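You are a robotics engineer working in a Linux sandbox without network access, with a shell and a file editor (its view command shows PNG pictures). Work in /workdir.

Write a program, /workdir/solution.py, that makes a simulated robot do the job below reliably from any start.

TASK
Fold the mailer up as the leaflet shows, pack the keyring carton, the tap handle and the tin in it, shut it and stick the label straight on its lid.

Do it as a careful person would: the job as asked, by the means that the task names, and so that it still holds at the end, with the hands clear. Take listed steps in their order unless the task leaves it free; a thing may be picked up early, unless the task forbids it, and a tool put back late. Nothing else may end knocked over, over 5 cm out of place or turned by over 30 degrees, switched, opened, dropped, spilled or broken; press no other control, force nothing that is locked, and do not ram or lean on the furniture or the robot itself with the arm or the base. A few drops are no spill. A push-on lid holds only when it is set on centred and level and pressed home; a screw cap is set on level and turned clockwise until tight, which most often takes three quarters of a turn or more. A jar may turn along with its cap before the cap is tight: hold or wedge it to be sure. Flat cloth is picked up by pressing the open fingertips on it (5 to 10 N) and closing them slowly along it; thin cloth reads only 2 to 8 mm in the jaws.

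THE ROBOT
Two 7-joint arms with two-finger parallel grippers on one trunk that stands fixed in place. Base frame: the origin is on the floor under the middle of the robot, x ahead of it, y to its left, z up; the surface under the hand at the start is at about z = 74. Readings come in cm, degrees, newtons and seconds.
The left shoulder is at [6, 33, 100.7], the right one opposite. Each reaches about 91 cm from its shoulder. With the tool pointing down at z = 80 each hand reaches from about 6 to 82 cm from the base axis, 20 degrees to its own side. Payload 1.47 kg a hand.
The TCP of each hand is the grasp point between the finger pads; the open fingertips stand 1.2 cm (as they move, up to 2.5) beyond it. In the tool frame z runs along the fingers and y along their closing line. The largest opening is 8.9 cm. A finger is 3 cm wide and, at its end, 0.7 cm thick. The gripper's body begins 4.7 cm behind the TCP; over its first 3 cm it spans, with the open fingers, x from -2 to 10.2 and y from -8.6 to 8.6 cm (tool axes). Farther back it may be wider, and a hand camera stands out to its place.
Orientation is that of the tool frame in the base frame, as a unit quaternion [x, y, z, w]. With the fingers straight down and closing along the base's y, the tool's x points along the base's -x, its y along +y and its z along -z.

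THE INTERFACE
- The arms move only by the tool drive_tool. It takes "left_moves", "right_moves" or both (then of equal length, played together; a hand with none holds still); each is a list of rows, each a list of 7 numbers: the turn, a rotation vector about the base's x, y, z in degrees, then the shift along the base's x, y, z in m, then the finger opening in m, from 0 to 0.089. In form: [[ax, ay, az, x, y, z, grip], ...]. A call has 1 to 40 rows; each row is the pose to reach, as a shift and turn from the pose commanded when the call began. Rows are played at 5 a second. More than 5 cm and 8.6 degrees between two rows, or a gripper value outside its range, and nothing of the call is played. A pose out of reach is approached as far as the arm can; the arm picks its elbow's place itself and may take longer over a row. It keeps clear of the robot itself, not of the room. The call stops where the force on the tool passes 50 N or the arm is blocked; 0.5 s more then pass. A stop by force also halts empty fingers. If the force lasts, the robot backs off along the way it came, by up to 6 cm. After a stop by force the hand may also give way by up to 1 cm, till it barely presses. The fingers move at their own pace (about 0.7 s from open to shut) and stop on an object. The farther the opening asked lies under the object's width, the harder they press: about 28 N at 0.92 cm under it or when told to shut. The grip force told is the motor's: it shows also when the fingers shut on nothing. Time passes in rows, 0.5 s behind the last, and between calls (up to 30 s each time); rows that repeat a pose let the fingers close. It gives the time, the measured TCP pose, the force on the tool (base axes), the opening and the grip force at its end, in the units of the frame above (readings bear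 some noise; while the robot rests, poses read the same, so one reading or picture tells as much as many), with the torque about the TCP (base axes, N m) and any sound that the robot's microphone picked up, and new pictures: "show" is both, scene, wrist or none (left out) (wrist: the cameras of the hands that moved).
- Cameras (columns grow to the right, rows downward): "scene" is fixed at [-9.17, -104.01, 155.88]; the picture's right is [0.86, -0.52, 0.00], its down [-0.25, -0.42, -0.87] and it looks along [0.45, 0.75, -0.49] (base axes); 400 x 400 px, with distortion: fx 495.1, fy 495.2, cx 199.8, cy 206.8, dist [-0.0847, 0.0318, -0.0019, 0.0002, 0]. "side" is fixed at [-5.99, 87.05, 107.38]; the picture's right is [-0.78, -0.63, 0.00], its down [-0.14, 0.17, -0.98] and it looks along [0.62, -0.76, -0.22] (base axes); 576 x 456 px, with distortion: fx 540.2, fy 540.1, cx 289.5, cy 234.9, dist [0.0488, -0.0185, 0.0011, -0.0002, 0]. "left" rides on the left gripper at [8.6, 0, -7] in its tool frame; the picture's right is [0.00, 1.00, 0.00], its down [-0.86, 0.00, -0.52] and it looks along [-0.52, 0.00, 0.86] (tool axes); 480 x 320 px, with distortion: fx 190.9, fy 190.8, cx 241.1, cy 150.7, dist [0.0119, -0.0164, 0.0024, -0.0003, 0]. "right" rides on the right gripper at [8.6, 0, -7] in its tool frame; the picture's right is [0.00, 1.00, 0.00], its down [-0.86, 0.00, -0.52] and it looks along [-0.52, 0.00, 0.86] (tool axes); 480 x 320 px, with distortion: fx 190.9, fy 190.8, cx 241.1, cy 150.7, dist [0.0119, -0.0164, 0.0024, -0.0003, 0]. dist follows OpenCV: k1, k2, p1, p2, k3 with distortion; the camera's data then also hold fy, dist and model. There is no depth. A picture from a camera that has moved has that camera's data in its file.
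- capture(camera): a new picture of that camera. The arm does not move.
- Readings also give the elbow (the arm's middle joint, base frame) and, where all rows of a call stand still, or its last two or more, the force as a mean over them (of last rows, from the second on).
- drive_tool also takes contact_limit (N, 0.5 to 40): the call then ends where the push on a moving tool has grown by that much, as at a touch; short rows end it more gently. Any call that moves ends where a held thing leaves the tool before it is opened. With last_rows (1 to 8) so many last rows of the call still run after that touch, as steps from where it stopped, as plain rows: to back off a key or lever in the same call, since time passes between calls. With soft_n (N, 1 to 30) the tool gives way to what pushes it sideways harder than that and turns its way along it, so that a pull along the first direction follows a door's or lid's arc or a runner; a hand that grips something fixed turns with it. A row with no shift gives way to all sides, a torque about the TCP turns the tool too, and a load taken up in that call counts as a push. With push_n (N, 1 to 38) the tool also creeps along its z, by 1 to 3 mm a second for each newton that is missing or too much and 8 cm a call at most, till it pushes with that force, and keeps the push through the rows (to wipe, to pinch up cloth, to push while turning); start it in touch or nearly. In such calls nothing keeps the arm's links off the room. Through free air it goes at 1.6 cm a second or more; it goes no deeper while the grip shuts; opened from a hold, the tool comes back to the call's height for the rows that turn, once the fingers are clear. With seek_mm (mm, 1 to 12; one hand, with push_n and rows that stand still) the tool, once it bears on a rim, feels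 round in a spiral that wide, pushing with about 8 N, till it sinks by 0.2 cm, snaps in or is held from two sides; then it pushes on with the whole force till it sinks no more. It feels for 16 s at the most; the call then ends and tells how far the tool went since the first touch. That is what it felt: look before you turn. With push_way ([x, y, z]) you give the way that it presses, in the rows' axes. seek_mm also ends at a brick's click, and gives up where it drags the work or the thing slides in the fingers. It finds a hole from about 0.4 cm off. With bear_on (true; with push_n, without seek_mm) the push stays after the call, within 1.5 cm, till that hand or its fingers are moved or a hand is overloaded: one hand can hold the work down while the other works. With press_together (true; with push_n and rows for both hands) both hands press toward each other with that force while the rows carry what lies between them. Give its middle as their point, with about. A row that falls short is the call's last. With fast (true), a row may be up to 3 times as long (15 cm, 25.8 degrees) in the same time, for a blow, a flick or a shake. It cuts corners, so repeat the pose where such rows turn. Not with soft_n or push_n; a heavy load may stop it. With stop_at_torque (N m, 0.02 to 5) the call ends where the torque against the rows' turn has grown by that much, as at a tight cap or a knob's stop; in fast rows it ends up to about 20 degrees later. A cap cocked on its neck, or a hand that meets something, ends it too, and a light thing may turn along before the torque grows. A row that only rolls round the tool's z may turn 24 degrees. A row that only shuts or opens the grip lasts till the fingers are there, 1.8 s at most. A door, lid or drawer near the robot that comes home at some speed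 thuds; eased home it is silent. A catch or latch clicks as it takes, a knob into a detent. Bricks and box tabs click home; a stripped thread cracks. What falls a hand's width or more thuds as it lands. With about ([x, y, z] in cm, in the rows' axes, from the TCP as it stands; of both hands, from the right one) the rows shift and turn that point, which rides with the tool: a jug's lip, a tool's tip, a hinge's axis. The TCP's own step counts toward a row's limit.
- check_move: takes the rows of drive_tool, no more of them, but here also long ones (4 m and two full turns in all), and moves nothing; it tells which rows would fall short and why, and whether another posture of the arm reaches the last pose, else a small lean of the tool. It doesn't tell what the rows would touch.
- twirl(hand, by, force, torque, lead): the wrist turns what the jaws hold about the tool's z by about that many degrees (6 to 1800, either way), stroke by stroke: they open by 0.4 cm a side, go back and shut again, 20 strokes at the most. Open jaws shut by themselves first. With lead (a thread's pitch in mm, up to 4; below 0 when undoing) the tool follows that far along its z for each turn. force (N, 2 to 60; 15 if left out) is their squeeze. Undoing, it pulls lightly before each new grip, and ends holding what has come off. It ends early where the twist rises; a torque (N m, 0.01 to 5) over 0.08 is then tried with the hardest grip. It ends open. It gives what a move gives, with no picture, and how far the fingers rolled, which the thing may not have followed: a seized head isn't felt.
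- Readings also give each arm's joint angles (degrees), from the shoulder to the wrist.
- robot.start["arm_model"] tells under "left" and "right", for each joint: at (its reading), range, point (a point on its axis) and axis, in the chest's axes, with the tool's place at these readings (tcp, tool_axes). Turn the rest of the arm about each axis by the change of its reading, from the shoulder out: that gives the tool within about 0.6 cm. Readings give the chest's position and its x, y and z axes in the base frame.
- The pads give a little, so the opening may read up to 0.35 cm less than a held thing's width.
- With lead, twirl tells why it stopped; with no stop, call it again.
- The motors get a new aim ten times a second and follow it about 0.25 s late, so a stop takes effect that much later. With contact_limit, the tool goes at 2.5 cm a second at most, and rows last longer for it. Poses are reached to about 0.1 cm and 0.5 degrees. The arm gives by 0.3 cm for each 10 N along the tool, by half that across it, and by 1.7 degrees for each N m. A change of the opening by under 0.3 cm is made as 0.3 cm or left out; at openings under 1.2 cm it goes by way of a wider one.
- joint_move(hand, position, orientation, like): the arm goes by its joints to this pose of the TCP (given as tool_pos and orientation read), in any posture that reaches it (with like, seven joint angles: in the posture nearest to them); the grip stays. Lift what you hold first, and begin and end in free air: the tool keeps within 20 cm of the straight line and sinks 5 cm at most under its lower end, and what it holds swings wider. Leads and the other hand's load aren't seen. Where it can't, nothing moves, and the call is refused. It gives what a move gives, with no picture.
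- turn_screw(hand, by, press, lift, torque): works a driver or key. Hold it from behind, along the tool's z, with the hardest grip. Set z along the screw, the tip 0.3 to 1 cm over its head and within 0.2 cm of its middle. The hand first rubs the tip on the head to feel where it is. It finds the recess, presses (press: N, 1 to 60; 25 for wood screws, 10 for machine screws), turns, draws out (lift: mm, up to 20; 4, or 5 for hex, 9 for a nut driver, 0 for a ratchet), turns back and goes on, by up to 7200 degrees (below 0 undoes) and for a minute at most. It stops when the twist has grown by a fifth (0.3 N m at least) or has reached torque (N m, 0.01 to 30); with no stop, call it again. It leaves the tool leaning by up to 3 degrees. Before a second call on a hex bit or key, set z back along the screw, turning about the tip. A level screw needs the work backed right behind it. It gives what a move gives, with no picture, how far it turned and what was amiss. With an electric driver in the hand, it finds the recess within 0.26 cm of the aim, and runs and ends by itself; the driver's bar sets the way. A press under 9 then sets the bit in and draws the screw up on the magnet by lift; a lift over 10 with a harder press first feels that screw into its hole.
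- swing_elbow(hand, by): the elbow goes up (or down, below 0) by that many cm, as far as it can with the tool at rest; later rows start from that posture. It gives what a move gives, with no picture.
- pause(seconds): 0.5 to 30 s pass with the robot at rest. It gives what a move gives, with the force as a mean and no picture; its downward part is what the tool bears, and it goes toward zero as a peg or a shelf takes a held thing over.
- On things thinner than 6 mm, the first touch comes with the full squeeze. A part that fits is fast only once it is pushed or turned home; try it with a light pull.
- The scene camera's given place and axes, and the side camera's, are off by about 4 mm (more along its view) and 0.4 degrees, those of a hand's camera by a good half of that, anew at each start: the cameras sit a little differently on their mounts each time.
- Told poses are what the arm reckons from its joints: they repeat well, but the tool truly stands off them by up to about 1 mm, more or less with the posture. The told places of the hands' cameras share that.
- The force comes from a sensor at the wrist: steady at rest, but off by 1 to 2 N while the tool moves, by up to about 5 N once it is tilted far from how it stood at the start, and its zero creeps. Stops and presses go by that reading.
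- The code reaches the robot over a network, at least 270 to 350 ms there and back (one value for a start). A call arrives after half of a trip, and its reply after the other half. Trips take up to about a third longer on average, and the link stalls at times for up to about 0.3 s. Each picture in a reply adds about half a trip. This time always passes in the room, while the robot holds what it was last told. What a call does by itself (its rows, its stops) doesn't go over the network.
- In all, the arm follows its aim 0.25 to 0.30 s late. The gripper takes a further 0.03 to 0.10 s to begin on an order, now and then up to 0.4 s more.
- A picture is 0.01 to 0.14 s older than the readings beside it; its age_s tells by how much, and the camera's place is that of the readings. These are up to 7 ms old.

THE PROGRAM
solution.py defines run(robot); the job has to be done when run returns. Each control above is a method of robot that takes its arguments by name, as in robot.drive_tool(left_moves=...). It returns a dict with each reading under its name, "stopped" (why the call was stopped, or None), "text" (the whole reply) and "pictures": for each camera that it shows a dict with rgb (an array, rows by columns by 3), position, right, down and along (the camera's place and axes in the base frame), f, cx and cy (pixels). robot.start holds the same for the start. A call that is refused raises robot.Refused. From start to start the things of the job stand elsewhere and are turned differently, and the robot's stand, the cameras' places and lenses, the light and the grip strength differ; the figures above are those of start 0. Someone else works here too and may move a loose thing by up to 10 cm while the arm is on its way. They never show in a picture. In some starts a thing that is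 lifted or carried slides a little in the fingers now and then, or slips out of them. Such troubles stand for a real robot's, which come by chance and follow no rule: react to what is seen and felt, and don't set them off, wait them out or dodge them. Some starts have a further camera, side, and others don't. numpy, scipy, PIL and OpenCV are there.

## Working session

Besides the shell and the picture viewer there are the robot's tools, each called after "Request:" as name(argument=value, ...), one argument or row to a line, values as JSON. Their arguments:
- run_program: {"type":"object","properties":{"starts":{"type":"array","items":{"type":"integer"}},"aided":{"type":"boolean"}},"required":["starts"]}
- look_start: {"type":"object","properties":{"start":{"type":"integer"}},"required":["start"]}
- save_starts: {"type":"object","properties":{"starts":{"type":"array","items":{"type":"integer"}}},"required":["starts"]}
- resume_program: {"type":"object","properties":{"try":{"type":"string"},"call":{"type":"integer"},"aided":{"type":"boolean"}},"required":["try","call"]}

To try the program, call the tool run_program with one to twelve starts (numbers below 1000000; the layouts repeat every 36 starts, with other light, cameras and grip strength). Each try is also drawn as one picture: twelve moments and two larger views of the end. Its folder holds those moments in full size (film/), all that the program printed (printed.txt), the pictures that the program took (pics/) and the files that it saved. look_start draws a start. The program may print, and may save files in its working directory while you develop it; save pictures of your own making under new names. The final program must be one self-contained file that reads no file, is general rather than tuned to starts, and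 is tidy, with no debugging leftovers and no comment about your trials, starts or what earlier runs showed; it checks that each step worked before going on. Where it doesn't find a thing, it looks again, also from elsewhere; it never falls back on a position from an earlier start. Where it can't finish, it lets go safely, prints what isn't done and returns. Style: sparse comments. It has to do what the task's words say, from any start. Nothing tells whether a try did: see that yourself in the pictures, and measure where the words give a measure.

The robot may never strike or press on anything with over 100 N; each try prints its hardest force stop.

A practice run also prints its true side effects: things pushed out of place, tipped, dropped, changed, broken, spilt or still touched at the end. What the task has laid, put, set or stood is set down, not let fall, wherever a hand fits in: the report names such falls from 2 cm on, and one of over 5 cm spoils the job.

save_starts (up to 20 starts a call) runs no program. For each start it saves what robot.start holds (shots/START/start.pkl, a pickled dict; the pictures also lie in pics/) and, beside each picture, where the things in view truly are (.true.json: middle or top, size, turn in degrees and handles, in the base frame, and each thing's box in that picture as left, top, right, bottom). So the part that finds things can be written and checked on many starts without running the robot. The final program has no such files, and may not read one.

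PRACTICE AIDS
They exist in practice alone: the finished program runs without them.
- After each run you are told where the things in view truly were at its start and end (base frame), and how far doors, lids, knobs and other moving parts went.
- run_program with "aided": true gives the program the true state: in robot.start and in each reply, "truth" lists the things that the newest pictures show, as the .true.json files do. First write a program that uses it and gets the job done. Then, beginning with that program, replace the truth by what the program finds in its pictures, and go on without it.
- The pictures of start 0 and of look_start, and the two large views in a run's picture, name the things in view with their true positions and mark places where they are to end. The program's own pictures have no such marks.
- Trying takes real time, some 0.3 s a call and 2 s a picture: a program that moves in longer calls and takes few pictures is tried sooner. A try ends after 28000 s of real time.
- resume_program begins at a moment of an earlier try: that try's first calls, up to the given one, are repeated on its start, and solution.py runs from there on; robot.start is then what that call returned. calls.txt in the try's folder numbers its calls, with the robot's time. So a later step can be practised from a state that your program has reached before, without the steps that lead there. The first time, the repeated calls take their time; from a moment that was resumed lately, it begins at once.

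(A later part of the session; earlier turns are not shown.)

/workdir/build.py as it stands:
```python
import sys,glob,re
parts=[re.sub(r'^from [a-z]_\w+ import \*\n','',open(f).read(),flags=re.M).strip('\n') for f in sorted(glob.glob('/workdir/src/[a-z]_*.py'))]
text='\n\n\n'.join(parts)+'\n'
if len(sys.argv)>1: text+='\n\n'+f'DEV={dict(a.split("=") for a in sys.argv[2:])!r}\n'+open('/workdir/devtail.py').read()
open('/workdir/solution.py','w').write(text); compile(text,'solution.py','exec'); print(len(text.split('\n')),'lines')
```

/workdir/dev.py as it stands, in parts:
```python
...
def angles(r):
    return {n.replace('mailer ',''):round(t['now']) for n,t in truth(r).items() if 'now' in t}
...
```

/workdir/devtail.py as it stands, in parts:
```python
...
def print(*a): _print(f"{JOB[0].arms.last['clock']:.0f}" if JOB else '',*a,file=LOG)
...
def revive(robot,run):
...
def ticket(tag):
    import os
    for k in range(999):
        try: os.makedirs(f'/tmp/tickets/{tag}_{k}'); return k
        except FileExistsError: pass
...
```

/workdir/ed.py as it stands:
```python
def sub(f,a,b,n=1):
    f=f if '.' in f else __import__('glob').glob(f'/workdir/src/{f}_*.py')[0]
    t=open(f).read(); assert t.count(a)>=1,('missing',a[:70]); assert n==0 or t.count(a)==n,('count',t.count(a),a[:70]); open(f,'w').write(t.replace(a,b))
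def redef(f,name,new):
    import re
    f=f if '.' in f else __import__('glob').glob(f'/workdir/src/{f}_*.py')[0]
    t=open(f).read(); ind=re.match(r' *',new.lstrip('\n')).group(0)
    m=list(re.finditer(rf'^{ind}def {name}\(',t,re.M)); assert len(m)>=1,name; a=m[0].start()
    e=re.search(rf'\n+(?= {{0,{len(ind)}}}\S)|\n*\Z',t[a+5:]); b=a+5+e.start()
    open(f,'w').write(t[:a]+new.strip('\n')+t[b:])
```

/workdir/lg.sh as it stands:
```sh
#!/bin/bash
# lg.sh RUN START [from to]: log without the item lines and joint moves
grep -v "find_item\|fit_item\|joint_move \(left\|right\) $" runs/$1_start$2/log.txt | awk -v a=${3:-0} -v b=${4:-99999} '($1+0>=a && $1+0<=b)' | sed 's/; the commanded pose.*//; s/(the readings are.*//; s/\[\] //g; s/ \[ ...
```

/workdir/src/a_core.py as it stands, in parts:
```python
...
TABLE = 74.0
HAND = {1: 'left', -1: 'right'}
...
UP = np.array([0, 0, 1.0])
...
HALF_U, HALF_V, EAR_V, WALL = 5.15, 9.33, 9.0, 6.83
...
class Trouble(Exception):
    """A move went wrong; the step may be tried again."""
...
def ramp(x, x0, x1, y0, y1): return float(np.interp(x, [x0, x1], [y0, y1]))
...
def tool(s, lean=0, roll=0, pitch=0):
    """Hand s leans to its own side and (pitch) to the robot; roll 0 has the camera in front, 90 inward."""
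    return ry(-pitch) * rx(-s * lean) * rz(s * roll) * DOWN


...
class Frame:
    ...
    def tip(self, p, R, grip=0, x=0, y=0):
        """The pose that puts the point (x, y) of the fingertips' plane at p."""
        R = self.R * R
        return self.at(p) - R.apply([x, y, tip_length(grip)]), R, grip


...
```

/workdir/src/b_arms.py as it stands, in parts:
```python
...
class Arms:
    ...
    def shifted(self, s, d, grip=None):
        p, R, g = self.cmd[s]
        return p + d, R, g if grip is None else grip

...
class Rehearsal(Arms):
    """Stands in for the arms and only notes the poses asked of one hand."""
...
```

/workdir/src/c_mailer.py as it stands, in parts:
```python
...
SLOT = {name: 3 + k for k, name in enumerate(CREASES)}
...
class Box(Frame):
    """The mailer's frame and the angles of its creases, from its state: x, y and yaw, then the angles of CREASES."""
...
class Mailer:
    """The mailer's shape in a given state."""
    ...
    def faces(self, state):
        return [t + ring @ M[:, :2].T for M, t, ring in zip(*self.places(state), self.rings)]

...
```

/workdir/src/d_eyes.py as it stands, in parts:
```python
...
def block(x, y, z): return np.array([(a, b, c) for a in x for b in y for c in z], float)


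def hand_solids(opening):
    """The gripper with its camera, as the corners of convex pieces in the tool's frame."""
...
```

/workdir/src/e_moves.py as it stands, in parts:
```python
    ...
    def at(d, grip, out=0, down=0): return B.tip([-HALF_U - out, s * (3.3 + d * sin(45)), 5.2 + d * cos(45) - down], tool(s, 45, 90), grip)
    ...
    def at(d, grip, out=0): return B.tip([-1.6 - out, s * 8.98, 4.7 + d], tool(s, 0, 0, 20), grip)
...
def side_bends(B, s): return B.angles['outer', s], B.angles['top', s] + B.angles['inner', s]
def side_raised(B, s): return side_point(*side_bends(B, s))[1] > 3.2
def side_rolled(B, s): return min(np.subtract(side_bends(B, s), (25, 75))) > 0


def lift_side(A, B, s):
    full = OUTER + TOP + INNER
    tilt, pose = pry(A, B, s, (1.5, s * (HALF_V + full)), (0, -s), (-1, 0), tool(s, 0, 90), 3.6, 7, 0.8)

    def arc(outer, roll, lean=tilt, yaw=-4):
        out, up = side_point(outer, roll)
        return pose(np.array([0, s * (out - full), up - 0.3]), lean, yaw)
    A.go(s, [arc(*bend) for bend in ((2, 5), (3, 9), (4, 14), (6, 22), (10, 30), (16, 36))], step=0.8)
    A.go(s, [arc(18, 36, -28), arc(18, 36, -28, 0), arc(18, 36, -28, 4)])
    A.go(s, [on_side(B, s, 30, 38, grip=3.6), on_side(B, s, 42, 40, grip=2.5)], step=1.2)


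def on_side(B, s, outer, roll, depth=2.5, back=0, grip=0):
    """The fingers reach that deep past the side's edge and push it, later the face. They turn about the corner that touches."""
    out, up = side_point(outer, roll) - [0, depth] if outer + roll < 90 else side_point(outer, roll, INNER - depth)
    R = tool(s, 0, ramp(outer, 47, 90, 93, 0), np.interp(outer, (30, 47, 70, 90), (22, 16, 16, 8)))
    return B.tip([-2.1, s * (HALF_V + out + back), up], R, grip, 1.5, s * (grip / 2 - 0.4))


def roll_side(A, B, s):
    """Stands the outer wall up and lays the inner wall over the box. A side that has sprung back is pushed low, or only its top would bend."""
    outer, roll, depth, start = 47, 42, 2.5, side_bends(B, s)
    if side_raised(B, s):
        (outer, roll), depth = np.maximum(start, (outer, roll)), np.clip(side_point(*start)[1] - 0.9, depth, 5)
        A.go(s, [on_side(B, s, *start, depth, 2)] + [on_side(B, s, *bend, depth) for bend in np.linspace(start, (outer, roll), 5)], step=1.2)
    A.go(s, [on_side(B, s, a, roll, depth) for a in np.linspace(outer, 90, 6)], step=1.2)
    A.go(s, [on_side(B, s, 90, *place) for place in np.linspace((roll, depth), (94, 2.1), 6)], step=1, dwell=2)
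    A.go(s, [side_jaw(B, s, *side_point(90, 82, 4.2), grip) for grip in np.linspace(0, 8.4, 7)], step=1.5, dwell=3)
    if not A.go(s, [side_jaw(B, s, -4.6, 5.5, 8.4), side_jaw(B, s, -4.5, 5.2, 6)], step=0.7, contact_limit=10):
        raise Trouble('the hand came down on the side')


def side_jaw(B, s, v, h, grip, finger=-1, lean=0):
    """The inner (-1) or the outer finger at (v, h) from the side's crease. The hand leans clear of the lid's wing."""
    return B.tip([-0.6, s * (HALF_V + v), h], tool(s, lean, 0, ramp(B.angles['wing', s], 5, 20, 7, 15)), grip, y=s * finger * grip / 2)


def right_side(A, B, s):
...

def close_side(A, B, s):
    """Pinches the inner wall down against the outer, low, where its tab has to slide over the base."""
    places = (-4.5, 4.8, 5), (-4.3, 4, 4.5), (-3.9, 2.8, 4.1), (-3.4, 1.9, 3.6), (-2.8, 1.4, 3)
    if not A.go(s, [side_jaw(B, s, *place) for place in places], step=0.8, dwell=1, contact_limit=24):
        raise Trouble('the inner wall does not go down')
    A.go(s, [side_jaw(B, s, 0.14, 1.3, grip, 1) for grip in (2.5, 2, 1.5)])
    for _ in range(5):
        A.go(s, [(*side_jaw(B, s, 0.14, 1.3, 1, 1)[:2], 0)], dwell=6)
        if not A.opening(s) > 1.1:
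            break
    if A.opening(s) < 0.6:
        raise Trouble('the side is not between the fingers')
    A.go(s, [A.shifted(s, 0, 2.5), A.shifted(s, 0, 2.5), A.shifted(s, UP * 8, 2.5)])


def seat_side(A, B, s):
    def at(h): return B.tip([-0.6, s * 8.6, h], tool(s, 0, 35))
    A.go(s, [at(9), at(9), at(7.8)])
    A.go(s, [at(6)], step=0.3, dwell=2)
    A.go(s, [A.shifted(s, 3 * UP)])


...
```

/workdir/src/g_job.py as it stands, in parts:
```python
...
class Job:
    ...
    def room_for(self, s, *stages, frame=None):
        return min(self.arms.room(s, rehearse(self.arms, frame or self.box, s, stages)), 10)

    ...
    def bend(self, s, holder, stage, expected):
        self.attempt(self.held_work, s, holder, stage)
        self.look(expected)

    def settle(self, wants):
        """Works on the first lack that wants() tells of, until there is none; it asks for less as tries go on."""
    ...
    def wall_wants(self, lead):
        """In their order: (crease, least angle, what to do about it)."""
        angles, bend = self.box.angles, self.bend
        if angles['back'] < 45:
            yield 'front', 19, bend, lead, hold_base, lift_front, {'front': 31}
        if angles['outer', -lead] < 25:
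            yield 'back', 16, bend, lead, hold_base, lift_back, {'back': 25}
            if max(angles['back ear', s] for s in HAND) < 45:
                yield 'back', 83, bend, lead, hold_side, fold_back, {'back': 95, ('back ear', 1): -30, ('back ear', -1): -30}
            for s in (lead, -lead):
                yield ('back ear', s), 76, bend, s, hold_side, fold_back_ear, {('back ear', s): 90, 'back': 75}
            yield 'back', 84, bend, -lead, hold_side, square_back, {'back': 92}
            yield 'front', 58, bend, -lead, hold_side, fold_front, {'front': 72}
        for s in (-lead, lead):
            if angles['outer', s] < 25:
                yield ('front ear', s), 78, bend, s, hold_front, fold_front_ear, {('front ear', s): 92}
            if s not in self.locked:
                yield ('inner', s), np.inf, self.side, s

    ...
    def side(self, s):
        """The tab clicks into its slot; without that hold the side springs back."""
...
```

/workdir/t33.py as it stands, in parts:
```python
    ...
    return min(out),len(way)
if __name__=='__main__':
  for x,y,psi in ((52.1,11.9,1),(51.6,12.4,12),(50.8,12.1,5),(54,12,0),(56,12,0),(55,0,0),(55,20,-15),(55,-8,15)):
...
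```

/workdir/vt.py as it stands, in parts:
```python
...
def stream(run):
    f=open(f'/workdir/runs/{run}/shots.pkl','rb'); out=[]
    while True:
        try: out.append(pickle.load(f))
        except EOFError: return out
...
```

```bash
cd /workdir; sed -n 1,33p src/c_mailer.py; grep -n "def faces" -A14 src/c_mailer.py; grep -n "def tip" -A10 src/a_core.py | tail -14; cat t33.py; cat > t38.py <<'E'
"""clearance of the hand from lid and wing in the side stages"""
from t33 import *
from scipy.spatial import ConvexHull
import e_moves
M=Mailer()
def cloud(state):
    P=[]
    for f in M.faces(state):
        if f[:,2].max()>TABLE+9.5:
            a=np.linspace(f,np.roll(f,-1,0),6).reshape(-1,3); P.append(np.linspace(a,a.mean(0),5).reshape(-1,3))
    P=np.concatenate(P); return P[P[:,2]>TABLE+7.2]
def gap(pose,P):
    p,R,g=pose; L=R.inv().apply(P-p); best=(99,)
    for k,part in enumerate(hand_solids(g)+[block((-4.5,4.5),(-4.5,4.5),(-14,-26))]):
        e=ConvexHull(part).equations; d=(L@e[:,:3].T+e[:,3]).max(1).min(); best=min(best,(round(d,1),k))
    return best
class Rec(Rehearsal):
    def go(self,s,way,**k):
        n=len(self.way); Rehearsal.go(self,s,way); self.parts.append(self.way[n:]); return True
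def state(back,lid,wing,flap=0):
    st=np.zeros(19); st[:3]=48,8,0
    for k,v in (('front',90),('back',back),('lid',lid),(('wing',1),wing),(('wing',-1),wing)): st[SLOT[k]]=v
    return st
def report(st,stages=('lift_side','roll_side','close_side','seat_side'),s=-1):
    P=cloud(st); out=''
    A=Rec(j.arms,s); A.parts=[]
    for n in stages:
        k=len(A.parts); getattr(e_moves,n)(A,Box(st),s); out+=' '+n[:4]+' '+' '.join('%.1f:%d'%min(gap(p,P) for p in part) for part in A.parts[k:][-4:] if part)
    return out
if __name__=='__main__':
    for a in ((90,0,0),(93,0,0),(90,0,9),(88,8,0),(88,14.6,0),(92,14.6,9),(90,25,0),(90,0,20)): print(a,report(state(*a)))
E
python3 t38.py; python3 - <<'E'
from vt import *
import os
o=[]
for r in sorted(os.listdir('runs')):
    if r[:3] not in ('070','074','075','079'): continue
    L=[d for d in stream(r) if not isinstance(d,dict)]
    for d in L:
        if any(k[0]=='front ear' for k in d[2] if isinstance(k,tuple)):
            t,e=d[3],d[5]; o.append((r[-3:],*[round(x[SLOT[k]]) for x in (t,e) for k in ('back','lid',('wing',1),('wing',-1))])); break
print(sorted(o,key=lambda x:-x[2]-x[1])[:14],len(o))
E
```

```text
from a_core import *


def mirrored(half): return half + [(u, -v) for u, v in half[::-1]]


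def make_panels():
    """name: (parent, point on the crease, outward direction, outline), all as the blank lies flat."""
    panels = {
        'base': (None, None, None, mirrored([(-5.15, 9.33), (5.15, 9.33)])),
        'front': ('base', (-5.15, 0), (-1, 0), mirrored([(-5.15, 9), (-11.98, 9), (-11.98, 1), (-11.25, 0.7), (-10.98, 0.01)])),
        'back': ('base', (5.15, 0), (1, 0), mirrored([(5.15, 9), (11.98, 9)])),
        'lid': ('back', (11.98, 0), (1, 0), mirrored([(11.98, 8.22), (21.92, 8.22)])),
        'flap': ('lid', (21.92, 0), (1, 0), mirrored([(21.92, 7.8), (26.2, 7.8), (27.47, 7.27), (28, 6)]))}
    for s in HAND:
        def add(name, parent, v, outline):
            panels[name, s] = parent, (0, s * v), (0, s), [(a, s * b) for a, b in outline]
        add('outer', 'base', 9.33, [(-5.15, 9.33), (5.15, 9.33), (5.15, 16.12), (-5.15, 16.12)])
        add('top', ('outer', s), 16.12, [(-4.8, 16.12), (4.8, 16.12), (4.8, 16.82), (-4.8, 16.82)])
        add('inner', ('top', s), 16.82, [(-4.8, 16.82), (4.8, 16.82), (4.5, 23.4), (-4.5, 23.4)])
        for name, e in (('front', -1), ('back', 1)):
            add(name + ' ear', name, 9, [(e * 5.5, 9), (e * 11.65, 9), (e * 11.65, 11.2), (e * 10.3, 13.6), (e * 5.5, 13.6)])
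        add('wing', 'lid', 8.22, [(12.1, 8.22), (21, 8.22), (19, 14.1), (16.3, 14.1), (15, 12.7), (13.5, 11)])
    return panels


PANELS = make_panels()
CREASES = list(PANELS)[1:]
SLOT = {name: 3 + k for k, name in enumerate(CREASES)}
WALLS = ['front', 'back'] + [(name, s) for name in ('outer', 'top', 'inner', 'front ear', 'back ear') for s in HAND]
BLANK = [panel[3] for panel in PANELS.values()]


117:    def faces(self, state):
118-        return [t + ring @ M[:, :2].T for M, t, ring in zip(*self.places(state), self.rings)]
119-
120-    def edges(self, state, eye):
121-        """Points on the edges of the faces turned to the eye, with the directions along and off the edge."""
122-        M, t = (part[self.panel] for part in self.places(state))
123-        points, outward, face = t + np.einsum('nij,nj->ni', M[..., :2], self.flat), np.einsum('nij,nj->ni', M[..., :2], self.outward), M[..., 2]
124-        side = np.sign(np.sum((eye - points) * face, 1))[:, None]
125-        return points + side * face * CARD / 2, np.cross(face, outward), outward
126-
127-    def depths(self, state, eye, points):
128-        """Where the sight lines through the points meet each panel, as parts of the way to the point."""
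129-        M, t = self.places(state)
130-        start, way = np.einsum('ki,kij->kj', eye - t, M), np.einsum('ni,kij->nkj', points - eye, M)
131-        part = (np.sign(start[:, 2]) * CARD / 2 - start[:, 2]) / np.where(way[..., 2] == 0, 1e-9, way[..., 2])
61-
62-    def at(self, p): return self.o + self.R.apply(p)
--
65:    def tip(self, p, R, grip=0, x=0, y=0):
66-        """The pose that puts the point (x, y) of the fingertips' plane at p."""
67-        R = self.R * R
68-        return self.at(p) - R.apply([x, y, tip_length(grip)]), R, grip
69-
70-
71-def backed(pose, by):
72-    return pose[0] - pose[1].apply([0, 0, by]), pose[1], pose[2]
73-
74-
75-def between(a, b, step=4.0, turn=8.4, count=None):
import sys; sys.path.insert(0,'/workdir/src')
import pickle
from g_job import *
from fake2 import Fake
R=Fake(0); j=Job(R); j.place=Frame((46,0),0)
def mk(x,y,psi,lid=3,flap=48):
    st=np.r_[x,y,psi,np.zeros(16)]
    for c,a in (('front',90),('back',90),('lid',lid),('flap',flap)): st[SLOT[c]]=a
    return st
def why(s,way):
    c=j.arms.chains[s]; q=c.postures(way[0])
    if not len(q): return "none"
    r=c.follow(q,way); q=q[[r.argmax()]]; out=[]
    for k,pose in enumerate(way):
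        q0=q[0]; q,ok,P,SQ=c.reach(q,pose); P=P[0]; qq=q[0]
        m={**{f'j{i+1}':min(qq[i]-c.limits[i,0],c.limits[i,1]-qq[i]) for i in range(7)},'reach':90 if ok[0] else -90,'str':qq[3]-30,'bent':2*(168-qq[3]),'sing':110*np.sqrt(np.linalg.eigvalsh(SQ)[0,0])-3,'fast':35-np.abs(qq-q0).max(),'ez':2*(P[3,2]-92),'ey':2*(s*P[3,1]-12),'wz':4*(P[5,2]-84.5)}
        out.append((round(min(m.values())),min(m,key=m.get),k))
    return min(out),len(way)
if __name__=='__main__':
  for x,y,psi in ((52.1,11.9,1),(51.6,12.4,12),(50.8,12.1,5),(54,12,0),(56,12,0),(55,0,0),(55,20,-15),(55,-8,15)):
    j.state=mk(x,y,psi); B=j.box
    def stages(s): return lambda A, *_: tuck_flap(A, B, s), lambda A, *_: press_lid(A, B, -s)
    print((x,y,psi),{(s,h):(round(j.room_for(h,*stages(s))),why(h,rehearse(j.arms,B,h,stages(s)))) for s in (-1,1) for h in HAND})
(90, 0, 0)  lift 1.1:2 1.2:2 3.2:2 3.4:0 roll 0.5:1 1.2:1 0.9:1 0.9:1 clos 1.0:1 1.0:1 1.0:1 1.0:1 seat -1.5:1 -1.5:1 -1.5:1
(93, 0, 0)  lift 1.0:2 0.8:2 2.5:2 3.1:4 roll -0.2:1 0.2:1 0.1:1 0.2:1 clos 0.3:1 0.5:1 0.5:1 0.1:1 seat -2.2:1 -2.1:1 -2.2:1
(90, 0, 9)  lift 1.1:2 0.7:2 2.3:2 3.1:4 roll 0.5:1 1.2:1 1.2:1 0.6:1 clos 0.5:1 0.5:1 0.5:1 0.5:1 seat -1.5:1 -1.5:1 -1.5:1
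(88, 8, 0)  lift 0.9:2 0.9:2 2.7:2 3.2:4 roll -0.4:1 0.0:1 0.1:1 0.4:1 clos 0.4:1 0.8:1 0.8:1 -0.0:1 seat -2.3:1 -2.2:1 -2.2:1
(88, 14.6, 0)  lift 1.0:2 0.5:2 1.9:2 2.9:4 roll -1.3:1 -1.7:1 -1.6:1 -1.1:1 clos -1.0:1 -0.4:1 -0.4:1 -1.8:1 seat -3.2:1 -3.0:1 -2.9:1
(92, 14.6, 9)  lift 1.2:2 0.3:2 1.2:2 1.7:3 roll -1.2:1 -3.1:1 -2.7:1 -1.9:1 clos -1.8:1 -1.3:1 -1.3:1 -2.7:1 seat -3.2:1 -3.2:1 -3.2:1
(90, 25, 0)  lift 1.0:2 0.3:2 1.5:2 0.5:2 roll -1.9:4 -3.2:1 -3.2:1 -3.2:1 clos -3.2:1 -3.0:7 -2.8:7 -3.2:1 seat -2.8:1 -3.2:1 -2.2:1
(90, 0, 20)  lift 1.4:2 0.1:2 1.5:2 2.4:3 roll 0.5:1 1.2:1 2.0:1 1.0:1 clos 0.5:1 0.5:1 0.5:1 0.5:1 seat -1.5:1 -1.5:1 -1.5:1
[('611', 88, 15, 9, -1, 89, 13, 10, -1), ('196', 91, 1, 1, -1, 92, -2, 1, -1), ('197', 91, 1, 1, 1, 93, -3, 1, 1), ('204', 91, 1, 1, 1, 92, -2, 0, 1), ('222', 91, 1, 1, -1, 92, -2, 0, -1), ('224', 91, 1, 17, 0, 93, -3, 15, 0), ('228', 91, 1, -1, 1, 92, -2, -1, 1), ('246', 91, 1, 1, 1, 92, -2, 0, 1), ('t45', 91, 1, 1, 1, 92, 0, 3, 1), ('590', 91, 1, 1, 1, 92, -2, 1, 1), ('180', 90, 1, 1, 1, 92, -2, 1, 1), ('181', 90, 1, 0, 1, 92, -3, 0, 1), ('189', 90, 1, 1, 0, 92, -3, 1, 0), ('209', 90, 1, -2, 1, 92, -4, -2, 0)] 47
```

```bash
cd /workdir; W=150 ./lg.sh 079 611 270 445 | grep -v joint_move; W=150 ./lg.sh 079 503 290 400 | grep -E "lift_back|fold_back |LOOK"
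```

```text
282   lift_back L 0,0,-1 -1,0,4 6,2,4 6,2,0 2,1,0 6,2,0 4,-1,2 0,0,0
286 LOOK @50.3,10.9,8 q0.95 BW=19 L=10(14)
300   hold_side L 2,-1,1 2,-3,11 -1,-1,28g7.3
306 LOOK @50.2,10.8,8 q0.95 LLW=5(9)
320   hold_side R 0,1,0 -4,-2,13 -8,-3,26g7.4
325 LOOK @50.3,10.8,8 q0.96
353   fold_back L 0,1,1 -1,3,17 0,0,0
356 LOOK @50.4,10.9,8 q0.92 BW=97 LBE=-38? RBE=-36
374   fold_back_ear L 0,0,0 -2,0,0 -1,0,0
377 LOOK @50.5,10.8,8 q0.95 BW=78 LBE=84?
392   hold_side L 0,0,0 -2,0,13 -2,1,26g7.3
397 LOOK @50.5,10.9,7 q0.90
421   fold_back_ear R 0,0,0 -1,-1,0 0,0,0
428 LOOK @50.6,10.9,8 q0.88 BW=78 RBE=87?
443   square_back R 0,0,0 0,0,0
294   lift_back L 0,1,0 -1,0,3 6,1,3 6,1,0 3,2,-1 6,1,-1 1,-1,0 0,0,0
297 LOOK @51.0,10.0,8 q0.95 err -0.1,0.2,0.3 BW=26
318 LOOK @51.0,9.8,8 q0.93
338 LOOK @51.1,9.8,8 q0.94
366   fold_back L 0,1,1 0,3,19 0,0,-1
368 LOOK @51.2,9.7,8 q0.92 BW=95 LBE=-43? RBE=-38
393 LOOK @51.3,9.7,8 q0.96 BW=79 LBE=89?
```

```bash
cd /workdir; python3 - <<'E'
from ed import *
sub('e',"""def side_rolled(B, s): return min(np.subtract(side_bends(B, s), (25, 75))) > 0
""","""def side_rolled(B, s): return min(np.subtract(side_bends(B, s), (25, 75))) > 0


def overhang(B, s):
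    \"\"\"How much farther the hand has to lean to keep clear of a lid or a wing that is bent forward.\"\"\"
    return ramp(B.angles['back'] + B.angles['lid'], 92, 115, 0, 24) + ramp(B.angles['wing', s], 5, 20, 0, 8)
""")
sub('e',"np.interp(outer, (30, 47, 70, 90), (22, 16, 16, 8)))","np.interp(outer, (30, 47, 70, 90), (22, 16, 16, 8)) + ramp(outer, 30, 60, 0, overhang(B, s)))")
redef('e','side_jaw','''
def side_jaw(B, s, v, h, grip, finger=-1, lean=0):
    """The inner (-1) or the outer finger at (v, h) from the side's crease."""
    return B.tip([-0.6, s * (HALF_V + v), h], tool(s, lean, 0, min(7 + overhang(B, s), ramp(h, 1.5, 5, 19, 28))), grip, y=s * finger * grip / 2)
''')
sub('e',"def at(h): return B.tip([-0.6, s * 8.6, h], tool(s, 0, 35))","def at(h): return B.tip([ramp(overhang(B, s), 0, 15, -0.6, -2.4), s * 8.6, h], tool(s, 0, 35))")
sub('g',"""            if s not in self.locked:
                yield ('inner', s)""","""            if not self.locked:
                yield 'back', 83, bend, s, hold_front, square_back, {'back': 92}
            if s not in self.locked:
                yield ('inner', s)""")
E
python3 t38.py; python3 - <<'E'
from t38 import *
for lid in (0,15,25):
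  for pose in ((51,11,8),(43,2,-5),(46,22,-8)):
    st=state(90,lid,0); st[:3]=pose; j.state=st
    print(lid,pose,[round(j.room_for(s,lift_side,roll_side,close_side,seat_side)) for s in HAND])
E
```

```text
(90, 0, 0)  lift 1.1:2 1.2:2 3.2:2 3.4:0 roll 0.5:1 1.2:1 0.9:1 0.9:1 clos 1.0:1 1.0:1 1.0:1 1.0:1 seat -1.5:1 -1.5:1 -1.5:1
(93, 0, 0)  lift 1.0:2 0.8:2 2.5:2 3.2:0 roll 0.0:1 0.3:1 0.2:1 0.3:1 clos 0.4:1 0.6:1 0.6:1 0.2:1 seat -2.1:1 -2.1:1 -2.1:1
(90, 0, 9)  lift 1.1:2 0.7:2 2.3:2 3.2:0 roll 0.8:1 1.5:1 1.2:1 0.6:1 clos 0.5:1 0.5:1 0.5:1 0.5:1 seat -1.4:1 -1.4:1 -1.4:1
(88, 8, 0)  lift 0.9:2 0.9:2 2.7:2 3.3:0 roll 0.1:1 0.7:1 0.7:1 1.0:1 clos 1.1:1 1.4:1 1.4:1 0.7:1 seat -2.0:1 -1.9:1 -2.0:1
(88, 14.6, 0)  lift 1.0:2 0.5:2 1.9:2 3.1:0 roll 0.2:1 0.2:1 0.5:1 1.0:1 clos 1.3:1 2.0:1 2.0:1 0.4:1 seat -2.4:1 -2.3:1 -2.3:1
(92, 14.6, 9)  lift 1.2:2 0.3:2 1.2:2 2.0:3 roll 0.5:1 0.0:1 0.3:1 0.9:1 clos 0.5:1 0.5:1 0.5:1 -0.8:1 seat -3.0:1 -2.8:1 -2.8:1
(90, 25, 0)  lift 1.0:2 0.3:2 1.5:2 1.8:2 roll 0.2:4 -0.3:1 -0.6:1 0.4:1 clos -0.0:1 0.0:1 0.0:1 -1.9:1 seat -3.2:1 -3.2:1 -2.5:1
(90, 0, 20)  lift 1.4:2 0.1:2 1.5:2 2.4:3 roll 1.6:1 2.3:1 2.0:1 1.0:1 clos 0.5:1 0.5:1 0.5:1 0.5:1 seat -0.9:1 -0.9:1 -0.9:1
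0 (51, 11, 8) [10, 10]
0 (43, 2, -5) [10, 10]
0 (46, 22, -8) [10, 10]
15 (51, 11, 8) [10, 10]
15 (43, 2, -5) [10, 10]
15 (46, 22, -8) [10, 10]
25 (51, 11, 8) [10, 10]
25 (43, 2, -5) [10, 10]
25 (46, 22, -8) [10, 10]
```

```bash
cd /workdir; python3 - <<'E'
from ed import *
sub('g',"yield 'back', 83, bend, s, hold_front","yield 'back', 82, bend, s, hold_front")
E
cat > r611.py <<'E'
job=revive(robot,'079_start611')
if ticket('r611')==0:
    job.settle(partial(job.wall_wants,1)); print('locked',job.locked)
else:
    keep=overhang
    def overhang(B,s): return 0
    job.side(-1); overhang=keep
    def close_side(A, B, s):
        places = (-4.5, 4.8, 5), (-4.3, 4, 4.5), (-3.9, 2.8, 4.1), (-3.4, 1.9, 3.6), (-2.8, 1.4, 3)
        if not A.go(s, [side_jaw(B, s, *place) for place in places], step=0.8, dwell=1, contact_limit=24):
            raise Trouble('the inner wall does not go down')
        A.go(s, [side_jaw(B, s, 0.14, 2.3, grip, 1) for grip in (2.5, 2, 1.5)])
        A.go(s, [(*side_jaw(B, s, 0.14, 2.3, 1, 1)[:2], 0)], dwell=6)
        A.go(s, [A.shifted(s, -1.4*UP)], step=0.25, dwell=3, contact_limit=38)
        A.go(s, [A.shifted(s, 0, 2.5), A.shifted(s, 0, 2.5), A.shifted(s, UP * 8, 2.5)])
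    job.bend(-1, hold_front, square_back, {'back': 92})
    job.side(-1); print('locked',job.locked)
E
rm -rf /tmp/tickets/r611*; python3 build.py dev look=0 items=0 snap=roll_side,close_side,seat_side,right_side resume=r611.py
```

```text
2083 lines
```

Request:
resume_program(
  try="runs/079_start611",
  call=231,
  aided=true,
)

```text
start 611: the program ran to its end; ended at 716 s after 128 calls; force stops 0; side effects: so box front is still touched; picture: runs/081_start611/film.png
truly, at the start (base frame, cm): mailer middle [56.0, -12.9, 74.1], turned -102.0 degrees; keyring carton middle [74.3, 12.4, 74.8], turned -136.0 degrees; mailer inside top [56.4, -13.0, 74.3], turned -102.0 degrees; tap handle middle [55.4, 22.2, 74.9], turned -75.0 degrees; tin middle [46.3, 15.3, 74.9], turned 63.0 degrees; label middle [71.9, -47.3, 81.6], turned -51.0 degrees; mailer right inner wall middle [51.8, -32.6, 74.1], turned to -0.0 degrees (shut 90.0, open 0.0); mailer right wall top middle [52.6, -29.1, 74.1], turned to -0.0 degrees (shut 90.0, open 0.0); mailer right outer wall middle [53.4, -25.4, 74.1], turned to -0.0 degrees (shut 90.0, open 0.0); mailer right front ear middle [45.5, -22.2, 74.1], turned to -0.0 degrees (shut 90.0, open 0.0); mailer right back ear middle [61.9, -25.7, 74.1], turned to 0.0 degrees (shut 90.0, open 0.0); mailer front wall middle [47.7, -11.2, 74.1], turned to 0.0 degrees (shut 90.0, open 0.0); mailer right lid wing middle [70.3, -26.9, 74.1], turned to 0.0 degrees (shut 90.0, open 0.0); mailer back wall middle [64.4, -14.7, 74.1], turned to -0.0 degrees (shut 90.0, open 0.0); mailer left front ear middle [50.1, -0.2, 74.1], turned to -0.0 degrees (shut 90.0, open 0.0); mailer left inner wall middle [60.2, 6.8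, 74.1], turned to -0.0 degrees (shut 90.0, open 0.0)
truly, at the end (base frame, cm): mailer middle [51.5, 11.2, 74.1], turned -82.0 degrees; keyring carton middle [67.9, 38.3, 74.8], turned -139.0 degrees; mailer inside top [51.9, 11.2, 74.3], turned -82.0 degrees; tap handle middle [55.4, 42.1, 74.9], turned -75.0 degrees; tin middle [46.4, 44.9, 74.9], turned 63.0 degrees; label middle [71.9, -47.3, 81.6], turned -51.0 degrees; mailer front wall middle [46.3, 10.5, 77.5], turned to 89.4 degrees (shut 90.0, open 0.0); mailer left front ear middle [44.8, 21.6, 77.4], turned to 0.0 degrees (shut 90.0, open 0.0); mailer left back ear middle [53.4, 20.6, 77.6], turned to 87.2 degrees (shut 90.0, open 0.0); mailer left outer wall middle [49.8, 23.8, 74.2], turned to 0.4 degrees (shut 90.0, open 0.0); mailer left lid wing middle [54.5, 22.3, 85.7], turned to 9.0 degrees (shut 90.0, open 0.0); mailer back wall middle [56.8, 11.9, 77.6], turned to 85.4 degrees (shut 90.0, open 0.0); mailer lid middle [56.3, 11.8, 85.9], turned to 14.2 degrees (shut 90.0, open 0.0); mailer left wall top middle [49.3, 27.5, 74.2], turned to -0.2 degrees (shut 90.0, open 0.0); mailer right front ear middle [49.8, 1.9, 77.4], turned to 91.5 degrees (shut 90.0, open 0.0); mailer tuck flap middle [54.9, 11.6, 93.8], turned to -0.0 degrees (shut 90.0, open 0.0)
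truly, parts that move: mailer right inner wall turns from 90 (shut) to 0 (open) degrees: -0 at the start, -0 to 119.7 on the way, 70.9 at the end; mailer right wall top turns from 90 (shut) to 0 (open) degrees: -0 at the start, -0.1 to 68.2 on the way, 34 at the end; mailer right outer wall turns from 90 (shut) to 0 (open) degrees: -0 at the start, -0 to 90.4 on the way, 51.6 at the end; mailer right front ear turns from 90 (shut) to 0 (open) degrees: -0 at the start, -0 to 103.8 on the way, 91.5 at the end; mailer right back ear turns from 90 (shut) to 0 (open) degrees: 0 at the start, 0 to 105 on the way, 89.1 at the end; mailer front wall turns from 90 (shut) to 0 (open) degrees: 0 at the start, 0 to 92.7 on the way, 89.4 at the end; mailer right lid wing turns from 90 (shut) to 0 (open) degrees: 0 at the start, -15.3 to 7.4 on the way, -1.9 at the end; mailer back wall turns from 90 (shut) to 0 (open) degrees: -0 at the start, -0 to 87.9 on the way, 85.4 at the end
<run_path>.Unfinished: the crease ('inner', -1) doesn't stay bent
```

```bash
cd /workdir; d=$(ls -d runs/*start611* | tail -1); echo $d; cut -c1-500 $d/log.txt | grep -vE "joint_move|left the tool"
```

```text
runs/081_start611
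534   lift_side R 0,0,0 -1,-1,4 -1,-7,6 1,-6,0 0,-5,0 1,-3,0 0,-2,0 1,-3,1 0,-1,0
550 Trouble: the hand came down on the side
552   roll_side R 0,-1,1 [ROW90 RWT32 RIW10 RLW7] 0,0,2 [ROW90 RWT55 RIW42 RBE93 RLW7] 0,0,1 [ROW73 RWT66 RIW39 RLW7] -1,3,6 [ROW81 RWT33 RIW79 RBE102 RLW7]
562 LOOK @51.1,11.3,7 q0.93 BW=80? ROW=47 RWT=38(34) RIW=39 RLW=4(7)
572   hold_front L 2,-2,1g0.3 0,0,13g0.3
572 LOOK @51.1,11.4,7 q0.73 FW=88
586   square_back R 4,0,3 0,0,0
589 LOOK @51.3,11.3,7 q0.71 BW=90(86)
598   swing right -11 
616   right_side R 0,0,1 [RWT50 RIW61 RLW-2] 1,-1,0 [L15 ROW88 RWT43 RIW54 RLW-2] 0,0,0 [L15 ROW89 RWT52 RIW65 RLW-2]
625   close_side R 1,-1,2 [ROW90 RWT68 RIW94 RLW-2] 2,-1,1 [ROW90 RWT68 RIW107 RLW-2] 1,-2,0g1.0 [ROW90 RWT67 RIW113 RLW-2] 0,-1,0 [L15 ROW54 RIW66 RLW-2]
632   seat_side R 0,0,0 [L15 RWT43 RIW74 RLW-2] -5,-3,20 [L15 RIW81 RFE102 RBE102 RLW-2] 0,0,0 [L15 RIW67 RLW-2]
635 LOOK @51.4,11.5,7 q0.74 ROW=42? RWT=54? RIW=52? RLW=-2?
652   right_side R 1,0,1 [ROW46 RWT42 RIW72] 0,-1,0 [L15 ROW90 RWT38 RIW63] 0,-1,0 [L15 ROW90 RWT44 RIW73]
668   close_side R -1,-3,0 [ROW90 RWT58 RIW102] 2,-3,2 [ROW90 RWT60 RIW114] 1,-4,2g0.9 [ROW90 RWT61 RIW119 RBE90] 0,0,0 [L14 ROW52 RWT38 RIW69]
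674   seat_side R 0,0,0 [L14 ROW49 RWT40 RIW75] -4,-2,20 [L14 ROW51 RWT35 RIW85 RFE104 RBE105] 0,0,0 [L14 ROW50 RWT36 RIW69]
677 LOOK @51.5,11.4,7 q0.75 ROW=46? RWT=53? RIW=54? RLW=-2?
696   right_side R 1,0,0 [RWT39 RIW71] 0,-1,-1 [L14 ROW89 RWT38 RIW69 RBE89] 0,-1,0 [L14 ROW90 RWT41 RIW76 RBE89]
706   close_side R 0,-3,2 [ROW90 RIW105 RBE90] 1,-3,1 [ROW90 RWT58 RIW117 RBE90] 1,-3,0g1.0 [ROW90 RWT60 RIW120 RBE90] 0,0,0 [L14 ROW52 RWT38 RIW71]
713   seat_side R 0,0,0 [L14 RWT40 RIW76] -3,-1,18 [L14 ROW53 RWT33 RIW86 RFE98 RBE102] 0,-1,0 [ROW52 RWT34 RIW71]
715 LOOK @51.5,11.4,7 q0.73 err -0.0,0.2,-0.7 ROW=49? RWT=48? RIW=59? RLW=-2?
715 Traceback (most recent call last):
  File "solution.py", line 2079, in run
    if 'resume' in DEV: globals()['robot']=Spy(robot); exec(open('/workdir/'+DEV['resume']).read(),globals())
                                                       ~~~~^^^^^^^^^^^^^^^^^^^^^^^^^^^^^^^^^^^^^^^^^^^^^^^^^^
  File "<string>", line 3, in <module>
  File "solution.py", line 1689, in settle
    raise Unfinished(f"the crease {crease} doesn't stay bent")
<run_path>.Unfinished: the crease ('inner', -1) doesn't stay bent
```

```bash
cd /workdir; ls; ls keep; wc -l src/*; diff -r src keep/v077 | head -150
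```

```text
__pycache__
arm.py
blank_avg.png
build.py
core.py
crop.py
dev.py
devnames.py
devtail.py
ed.py
exp.py
exp2.py
fake.py
fake2.py
fold.py
g0.py
geo.py
goals.pkl
keep
kin0.py
kin1.py
kin2.py
kin3.py
kin4.py
lay.py
leaf.py
lg.sh
mkjob.py
model.py
mont.py
old
p.py
pics
poses.pkl
r196.py
r611.py
rslide.py
runs
shots
solution.py
src
start0
summ.py
t1.py
t10.py
t11.py
t12.py
t13.py
t14.py
t15.py
t16.py
t17.py
t18.py
t19.py
t2.py
t20.py
t21.py
t22.py
t23.py
t24.py
t25.py
t25b.py
t26.py
t27.py
t3.py
t30.py
t31.py
t32.py
t33.py
t34.py
t35.py
t36.py
t37.py
t38.py
t4.py
t5.py
t6.py
t7.py
t8.py
t9.py
t9_.py
ta.py
top.py
vis.py
vt.py
core.py
fold.py
v058
v060
v065
v068
v070
v074
v075
v077
      0 src/__pycache__
    158 src/a_core.py
    150 src/b_arms.py
    146 src/c_mailer.py
    415 src/d_eyes.py
    402 src/e_moves.py
    130 src/f_layout.py
    517 src/g_job.py
   1918 total
Only in src: __pycache__
diff -r src/d_eyes.py keep/v077/d_eyes.py
57c57
<         self.lens, self.full = picture.get('dist', np.zeros(5)), 247 * gains * np.ones(3)
---
>         self.lens = picture.get('dist', np.zeros(5))
166c166
< HANDLE = Item('tap handle', mirrored([(-6.45, 0.85), (-4.3, 0.85), (-4.3, 1.05), (6.45, 1.45)]), 2.6, 1.6, 1.8, 360, (8, 2.5, 0), 0, -0.5, 90)
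---
> HANDLE = Item('tap handle', mirrored([(-6.45, 0.85), (-4.3, 0.85), (-4.3, 1.05), (6.45, 1.45)]), 2.6, 1.6, 1.8, 360, (8, 0, 0), 0, -0.5, 90)
321c321
<         colours = lookup(view.rgb, pixels[lookup(view.green, pixels) < 0.1])
---
>         colours = np.log(lookup(view.rgb, pixels[lookup(view.green, pixels) < 0.1]) + 10)
324,327c324,325
<         logs, clipped = np.log(colours + 10), colours[:, 0] > view.full[0]
<         warmth = logs[:, 0] - logs[:, 2]
<         table = np.abs(warmth - np.percentile(warmth, 75, method='nearest')) < 0.1
<         return np.median(logs[table & ~clipped if np.sum(table & ~clipped) > 50 else table], 0)
---
>         warmth = colours[:, 0] - colours[:, 2]
>         return np.median(colours[np.abs(warmth - np.percentile(warmth, 75)) < 0.1], 0)
334,338c332,335
<         shown, seen = view.shows(points), lookup(view.rgb, view.project(points))
<         off, clipped = np.log(seen + 10) - colour, seen > view.full
<         for k in (1, 0):  # a channel that bright light has clipped may be as high as the table's would be
<             off[..., k] = np.where(clipped[..., k] & ~clipped[..., 2], off[..., k:k + 2].max(-1), off[..., k])
<         off = off @ HUES
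---
>         shown = view.shows(points)
>         seen = lookup(view.rgb, view.project(points))
>         glare = 8 * np.maximum(seen[..., 1:2] - 247, 0)
>         off = (np.log(seen + glare + 10) - colour) @ HUES
341,343c338
<         about = smooth(off * plain[..., None]) / (smooth(plain)[..., None] + 0.01)
<         off[..., 2] += 0.03 * np.maximum(seen[..., 1] - 247, 0) * np.interp(np.exp(colour[1] + about[..., 2]) - 10, (225, 240), (1, 0))
<         return off - about, shown
---
>         return off - smooth(off * plain[..., None]) / (smooth(plain)[..., None] + 0.01), shown
diff -r src/e_moves.py keep/v077/e_moves.py
59,64d58
< def shift_tray(A, B, s, goal):
<     """Takes the tray to the goal by the wall that is held."""
<     p, R, grip = A.shifted(s, 0.5 * UP)
<     A.go(s, [(p, R, grip), (goal.at(B.local(p)), rz(wrap(goal.yaw - B.yaw)) * R, grip)], step=0.7, turn=2, dwell=1)
< 
< 
172,176d165
< def overhang(B, s):
<     """How much farther the hand has to lean to keep clear of a lid or a wing that is bent forward."""
<     return ramp(B.angles['back'] + B.angles['lid'], 92, 115, 0, 24) + ramp(B.angles['wing', s], 5, 20, 0, 8)
< 
< 
192c181
<     R = tool(s, 0, ramp(outer, 47, 90, 93, 0), np.interp(outer, (30, 47, 70, 90), (22, 16, 16, 8)) + ramp(outer, 30, 60, 0, overhang(B, s)))
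---
>     R = tool(s, 0, ramp(outer, 47, 90, 93, 0), np.interp(outer, (30, 47, 70, 90), (22, 16, 16, 8)))
210,211c199,200
<     """The inner (-1) or the outer finger at (v, h) from the side's crease."""
<     return B.tip([-0.6, s * (HALF_V + v), h], tool(s, lean, 0, min(7 + overhang(B, s), ramp(h, 1.5, 5, 19, 28))), grip, y=s * finger * grip / 2)
---
>     """The inner (-1) or the outer finger at (v, h) from the side's crease. The hand leans clear of the lid's wing."""
>     return B.tip([-0.6, s * (HALF_V + v), h], tool(s, lean, 0, ramp(B.angles['wing', s], 5, 20, 7, 15)), grip, y=s * finger * grip / 2)
239c228
<     def at(h): return B.tip([ramp(overhang(B, s), 0, 15, -0.6, -2.4), s * 8.6, h], tool(s, 0, 35))
---
>     def at(h): return B.tip([-0.6, s * 8.6, h], tool(s, 0, 35))
diff -r src/g_job.py keep/v077/g_job.py
18,19c18,19
<         self.state, self.items, self.label, self.edge, self.place = None, {}, None, None, None
<         self.holds, self.locked = dict.fromkeys(HAND), set()
---
>         self.state, self.items, self.label, self.edge = None, {}, None, None
>         self.holds, self.locked, self.folding = dict.fromkeys(HAND), set(), False
28c28
<         if self.place is None:
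---
>         if not self.folding:
165c165
<                 if score > 0.56 - 0.06 * retry:
---
>                 if score > 0.56:
199c199
<     def slide(self, poses, z, spots, force, pace=0.9):
---
>     def slide(self, poses, z, spots, force):
202,204c202,203
<         rows = np.arange(min(int(lengths[-1] / pace) + 8, 40))
<         marks = np.cumsum(np.minimum(np.minimum(rows, len(rows) - rows), 5))
<         poses = np.stack([np.interp(marks / marks[-1], lengths / lengths[-1], part) for part in poses.T], 1)
---
>         marks = lengths[-1] * (1 - cos(np.linspace(0, 180, min(int(lengths[-1] / 0.9) + 8, 40)))) / 2
>         poses = np.stack([np.interp(marks, lengths, part) for part in poses.T], 1)
220c219
<         stroke = route[0] + more * way[np.minimum.accumulate((np.abs(way[:, 2]) <= 52) & (norm(way[:, :2]) <= 12))]
---
>         stroke = route[0] + more * way[np.minimum.accumulate((np.abs(way[:, 2]) <= 52) & (norm(way[:, :2]) <= 18))]
222c221
<         self.slide(stroke, TABLE + CARD, {s: 10 * s * across for s in HAND}, 15, 0.5)
---
>         self.slide(stroke, TABLE + CARD, {s: 10 * s * across for s in HAND}, 15)
314,315d312
<             if not self.locked:
<                 yield 'back', 82, bend, s, hold_front, square_back, {'back': 92}
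339c336
<         self.place = self.box
---
>         self.folding = True
345,356d341
<     def carry_tray(self, s):
<         self.hold(s, hold_wall)
<         shift_tray(self.arms, self.box, s, self.place)
<         self.state[:3] = *self.place.o[:2], self.place.yaw
< 
<     def fetch_tray(self):
<         """The tray creeps as it is worked on. Before it gets out of reach it is drawn back to where the folding began."""
<         if norm(self.box.o - self.place.o) > ramp(self.box.o[0], 47, 52, 6, 2):
<             self.attempt(self.carry_tray, max(HAND, key=lambda s: self.room_for(s, hold_wall)))
<             self.free_hands()
<             self.look()
< 
392d376
<         self.fetch_tray()
433d416
<         self.fetch_tray()wc: src/__pycache__: Is a directory
```

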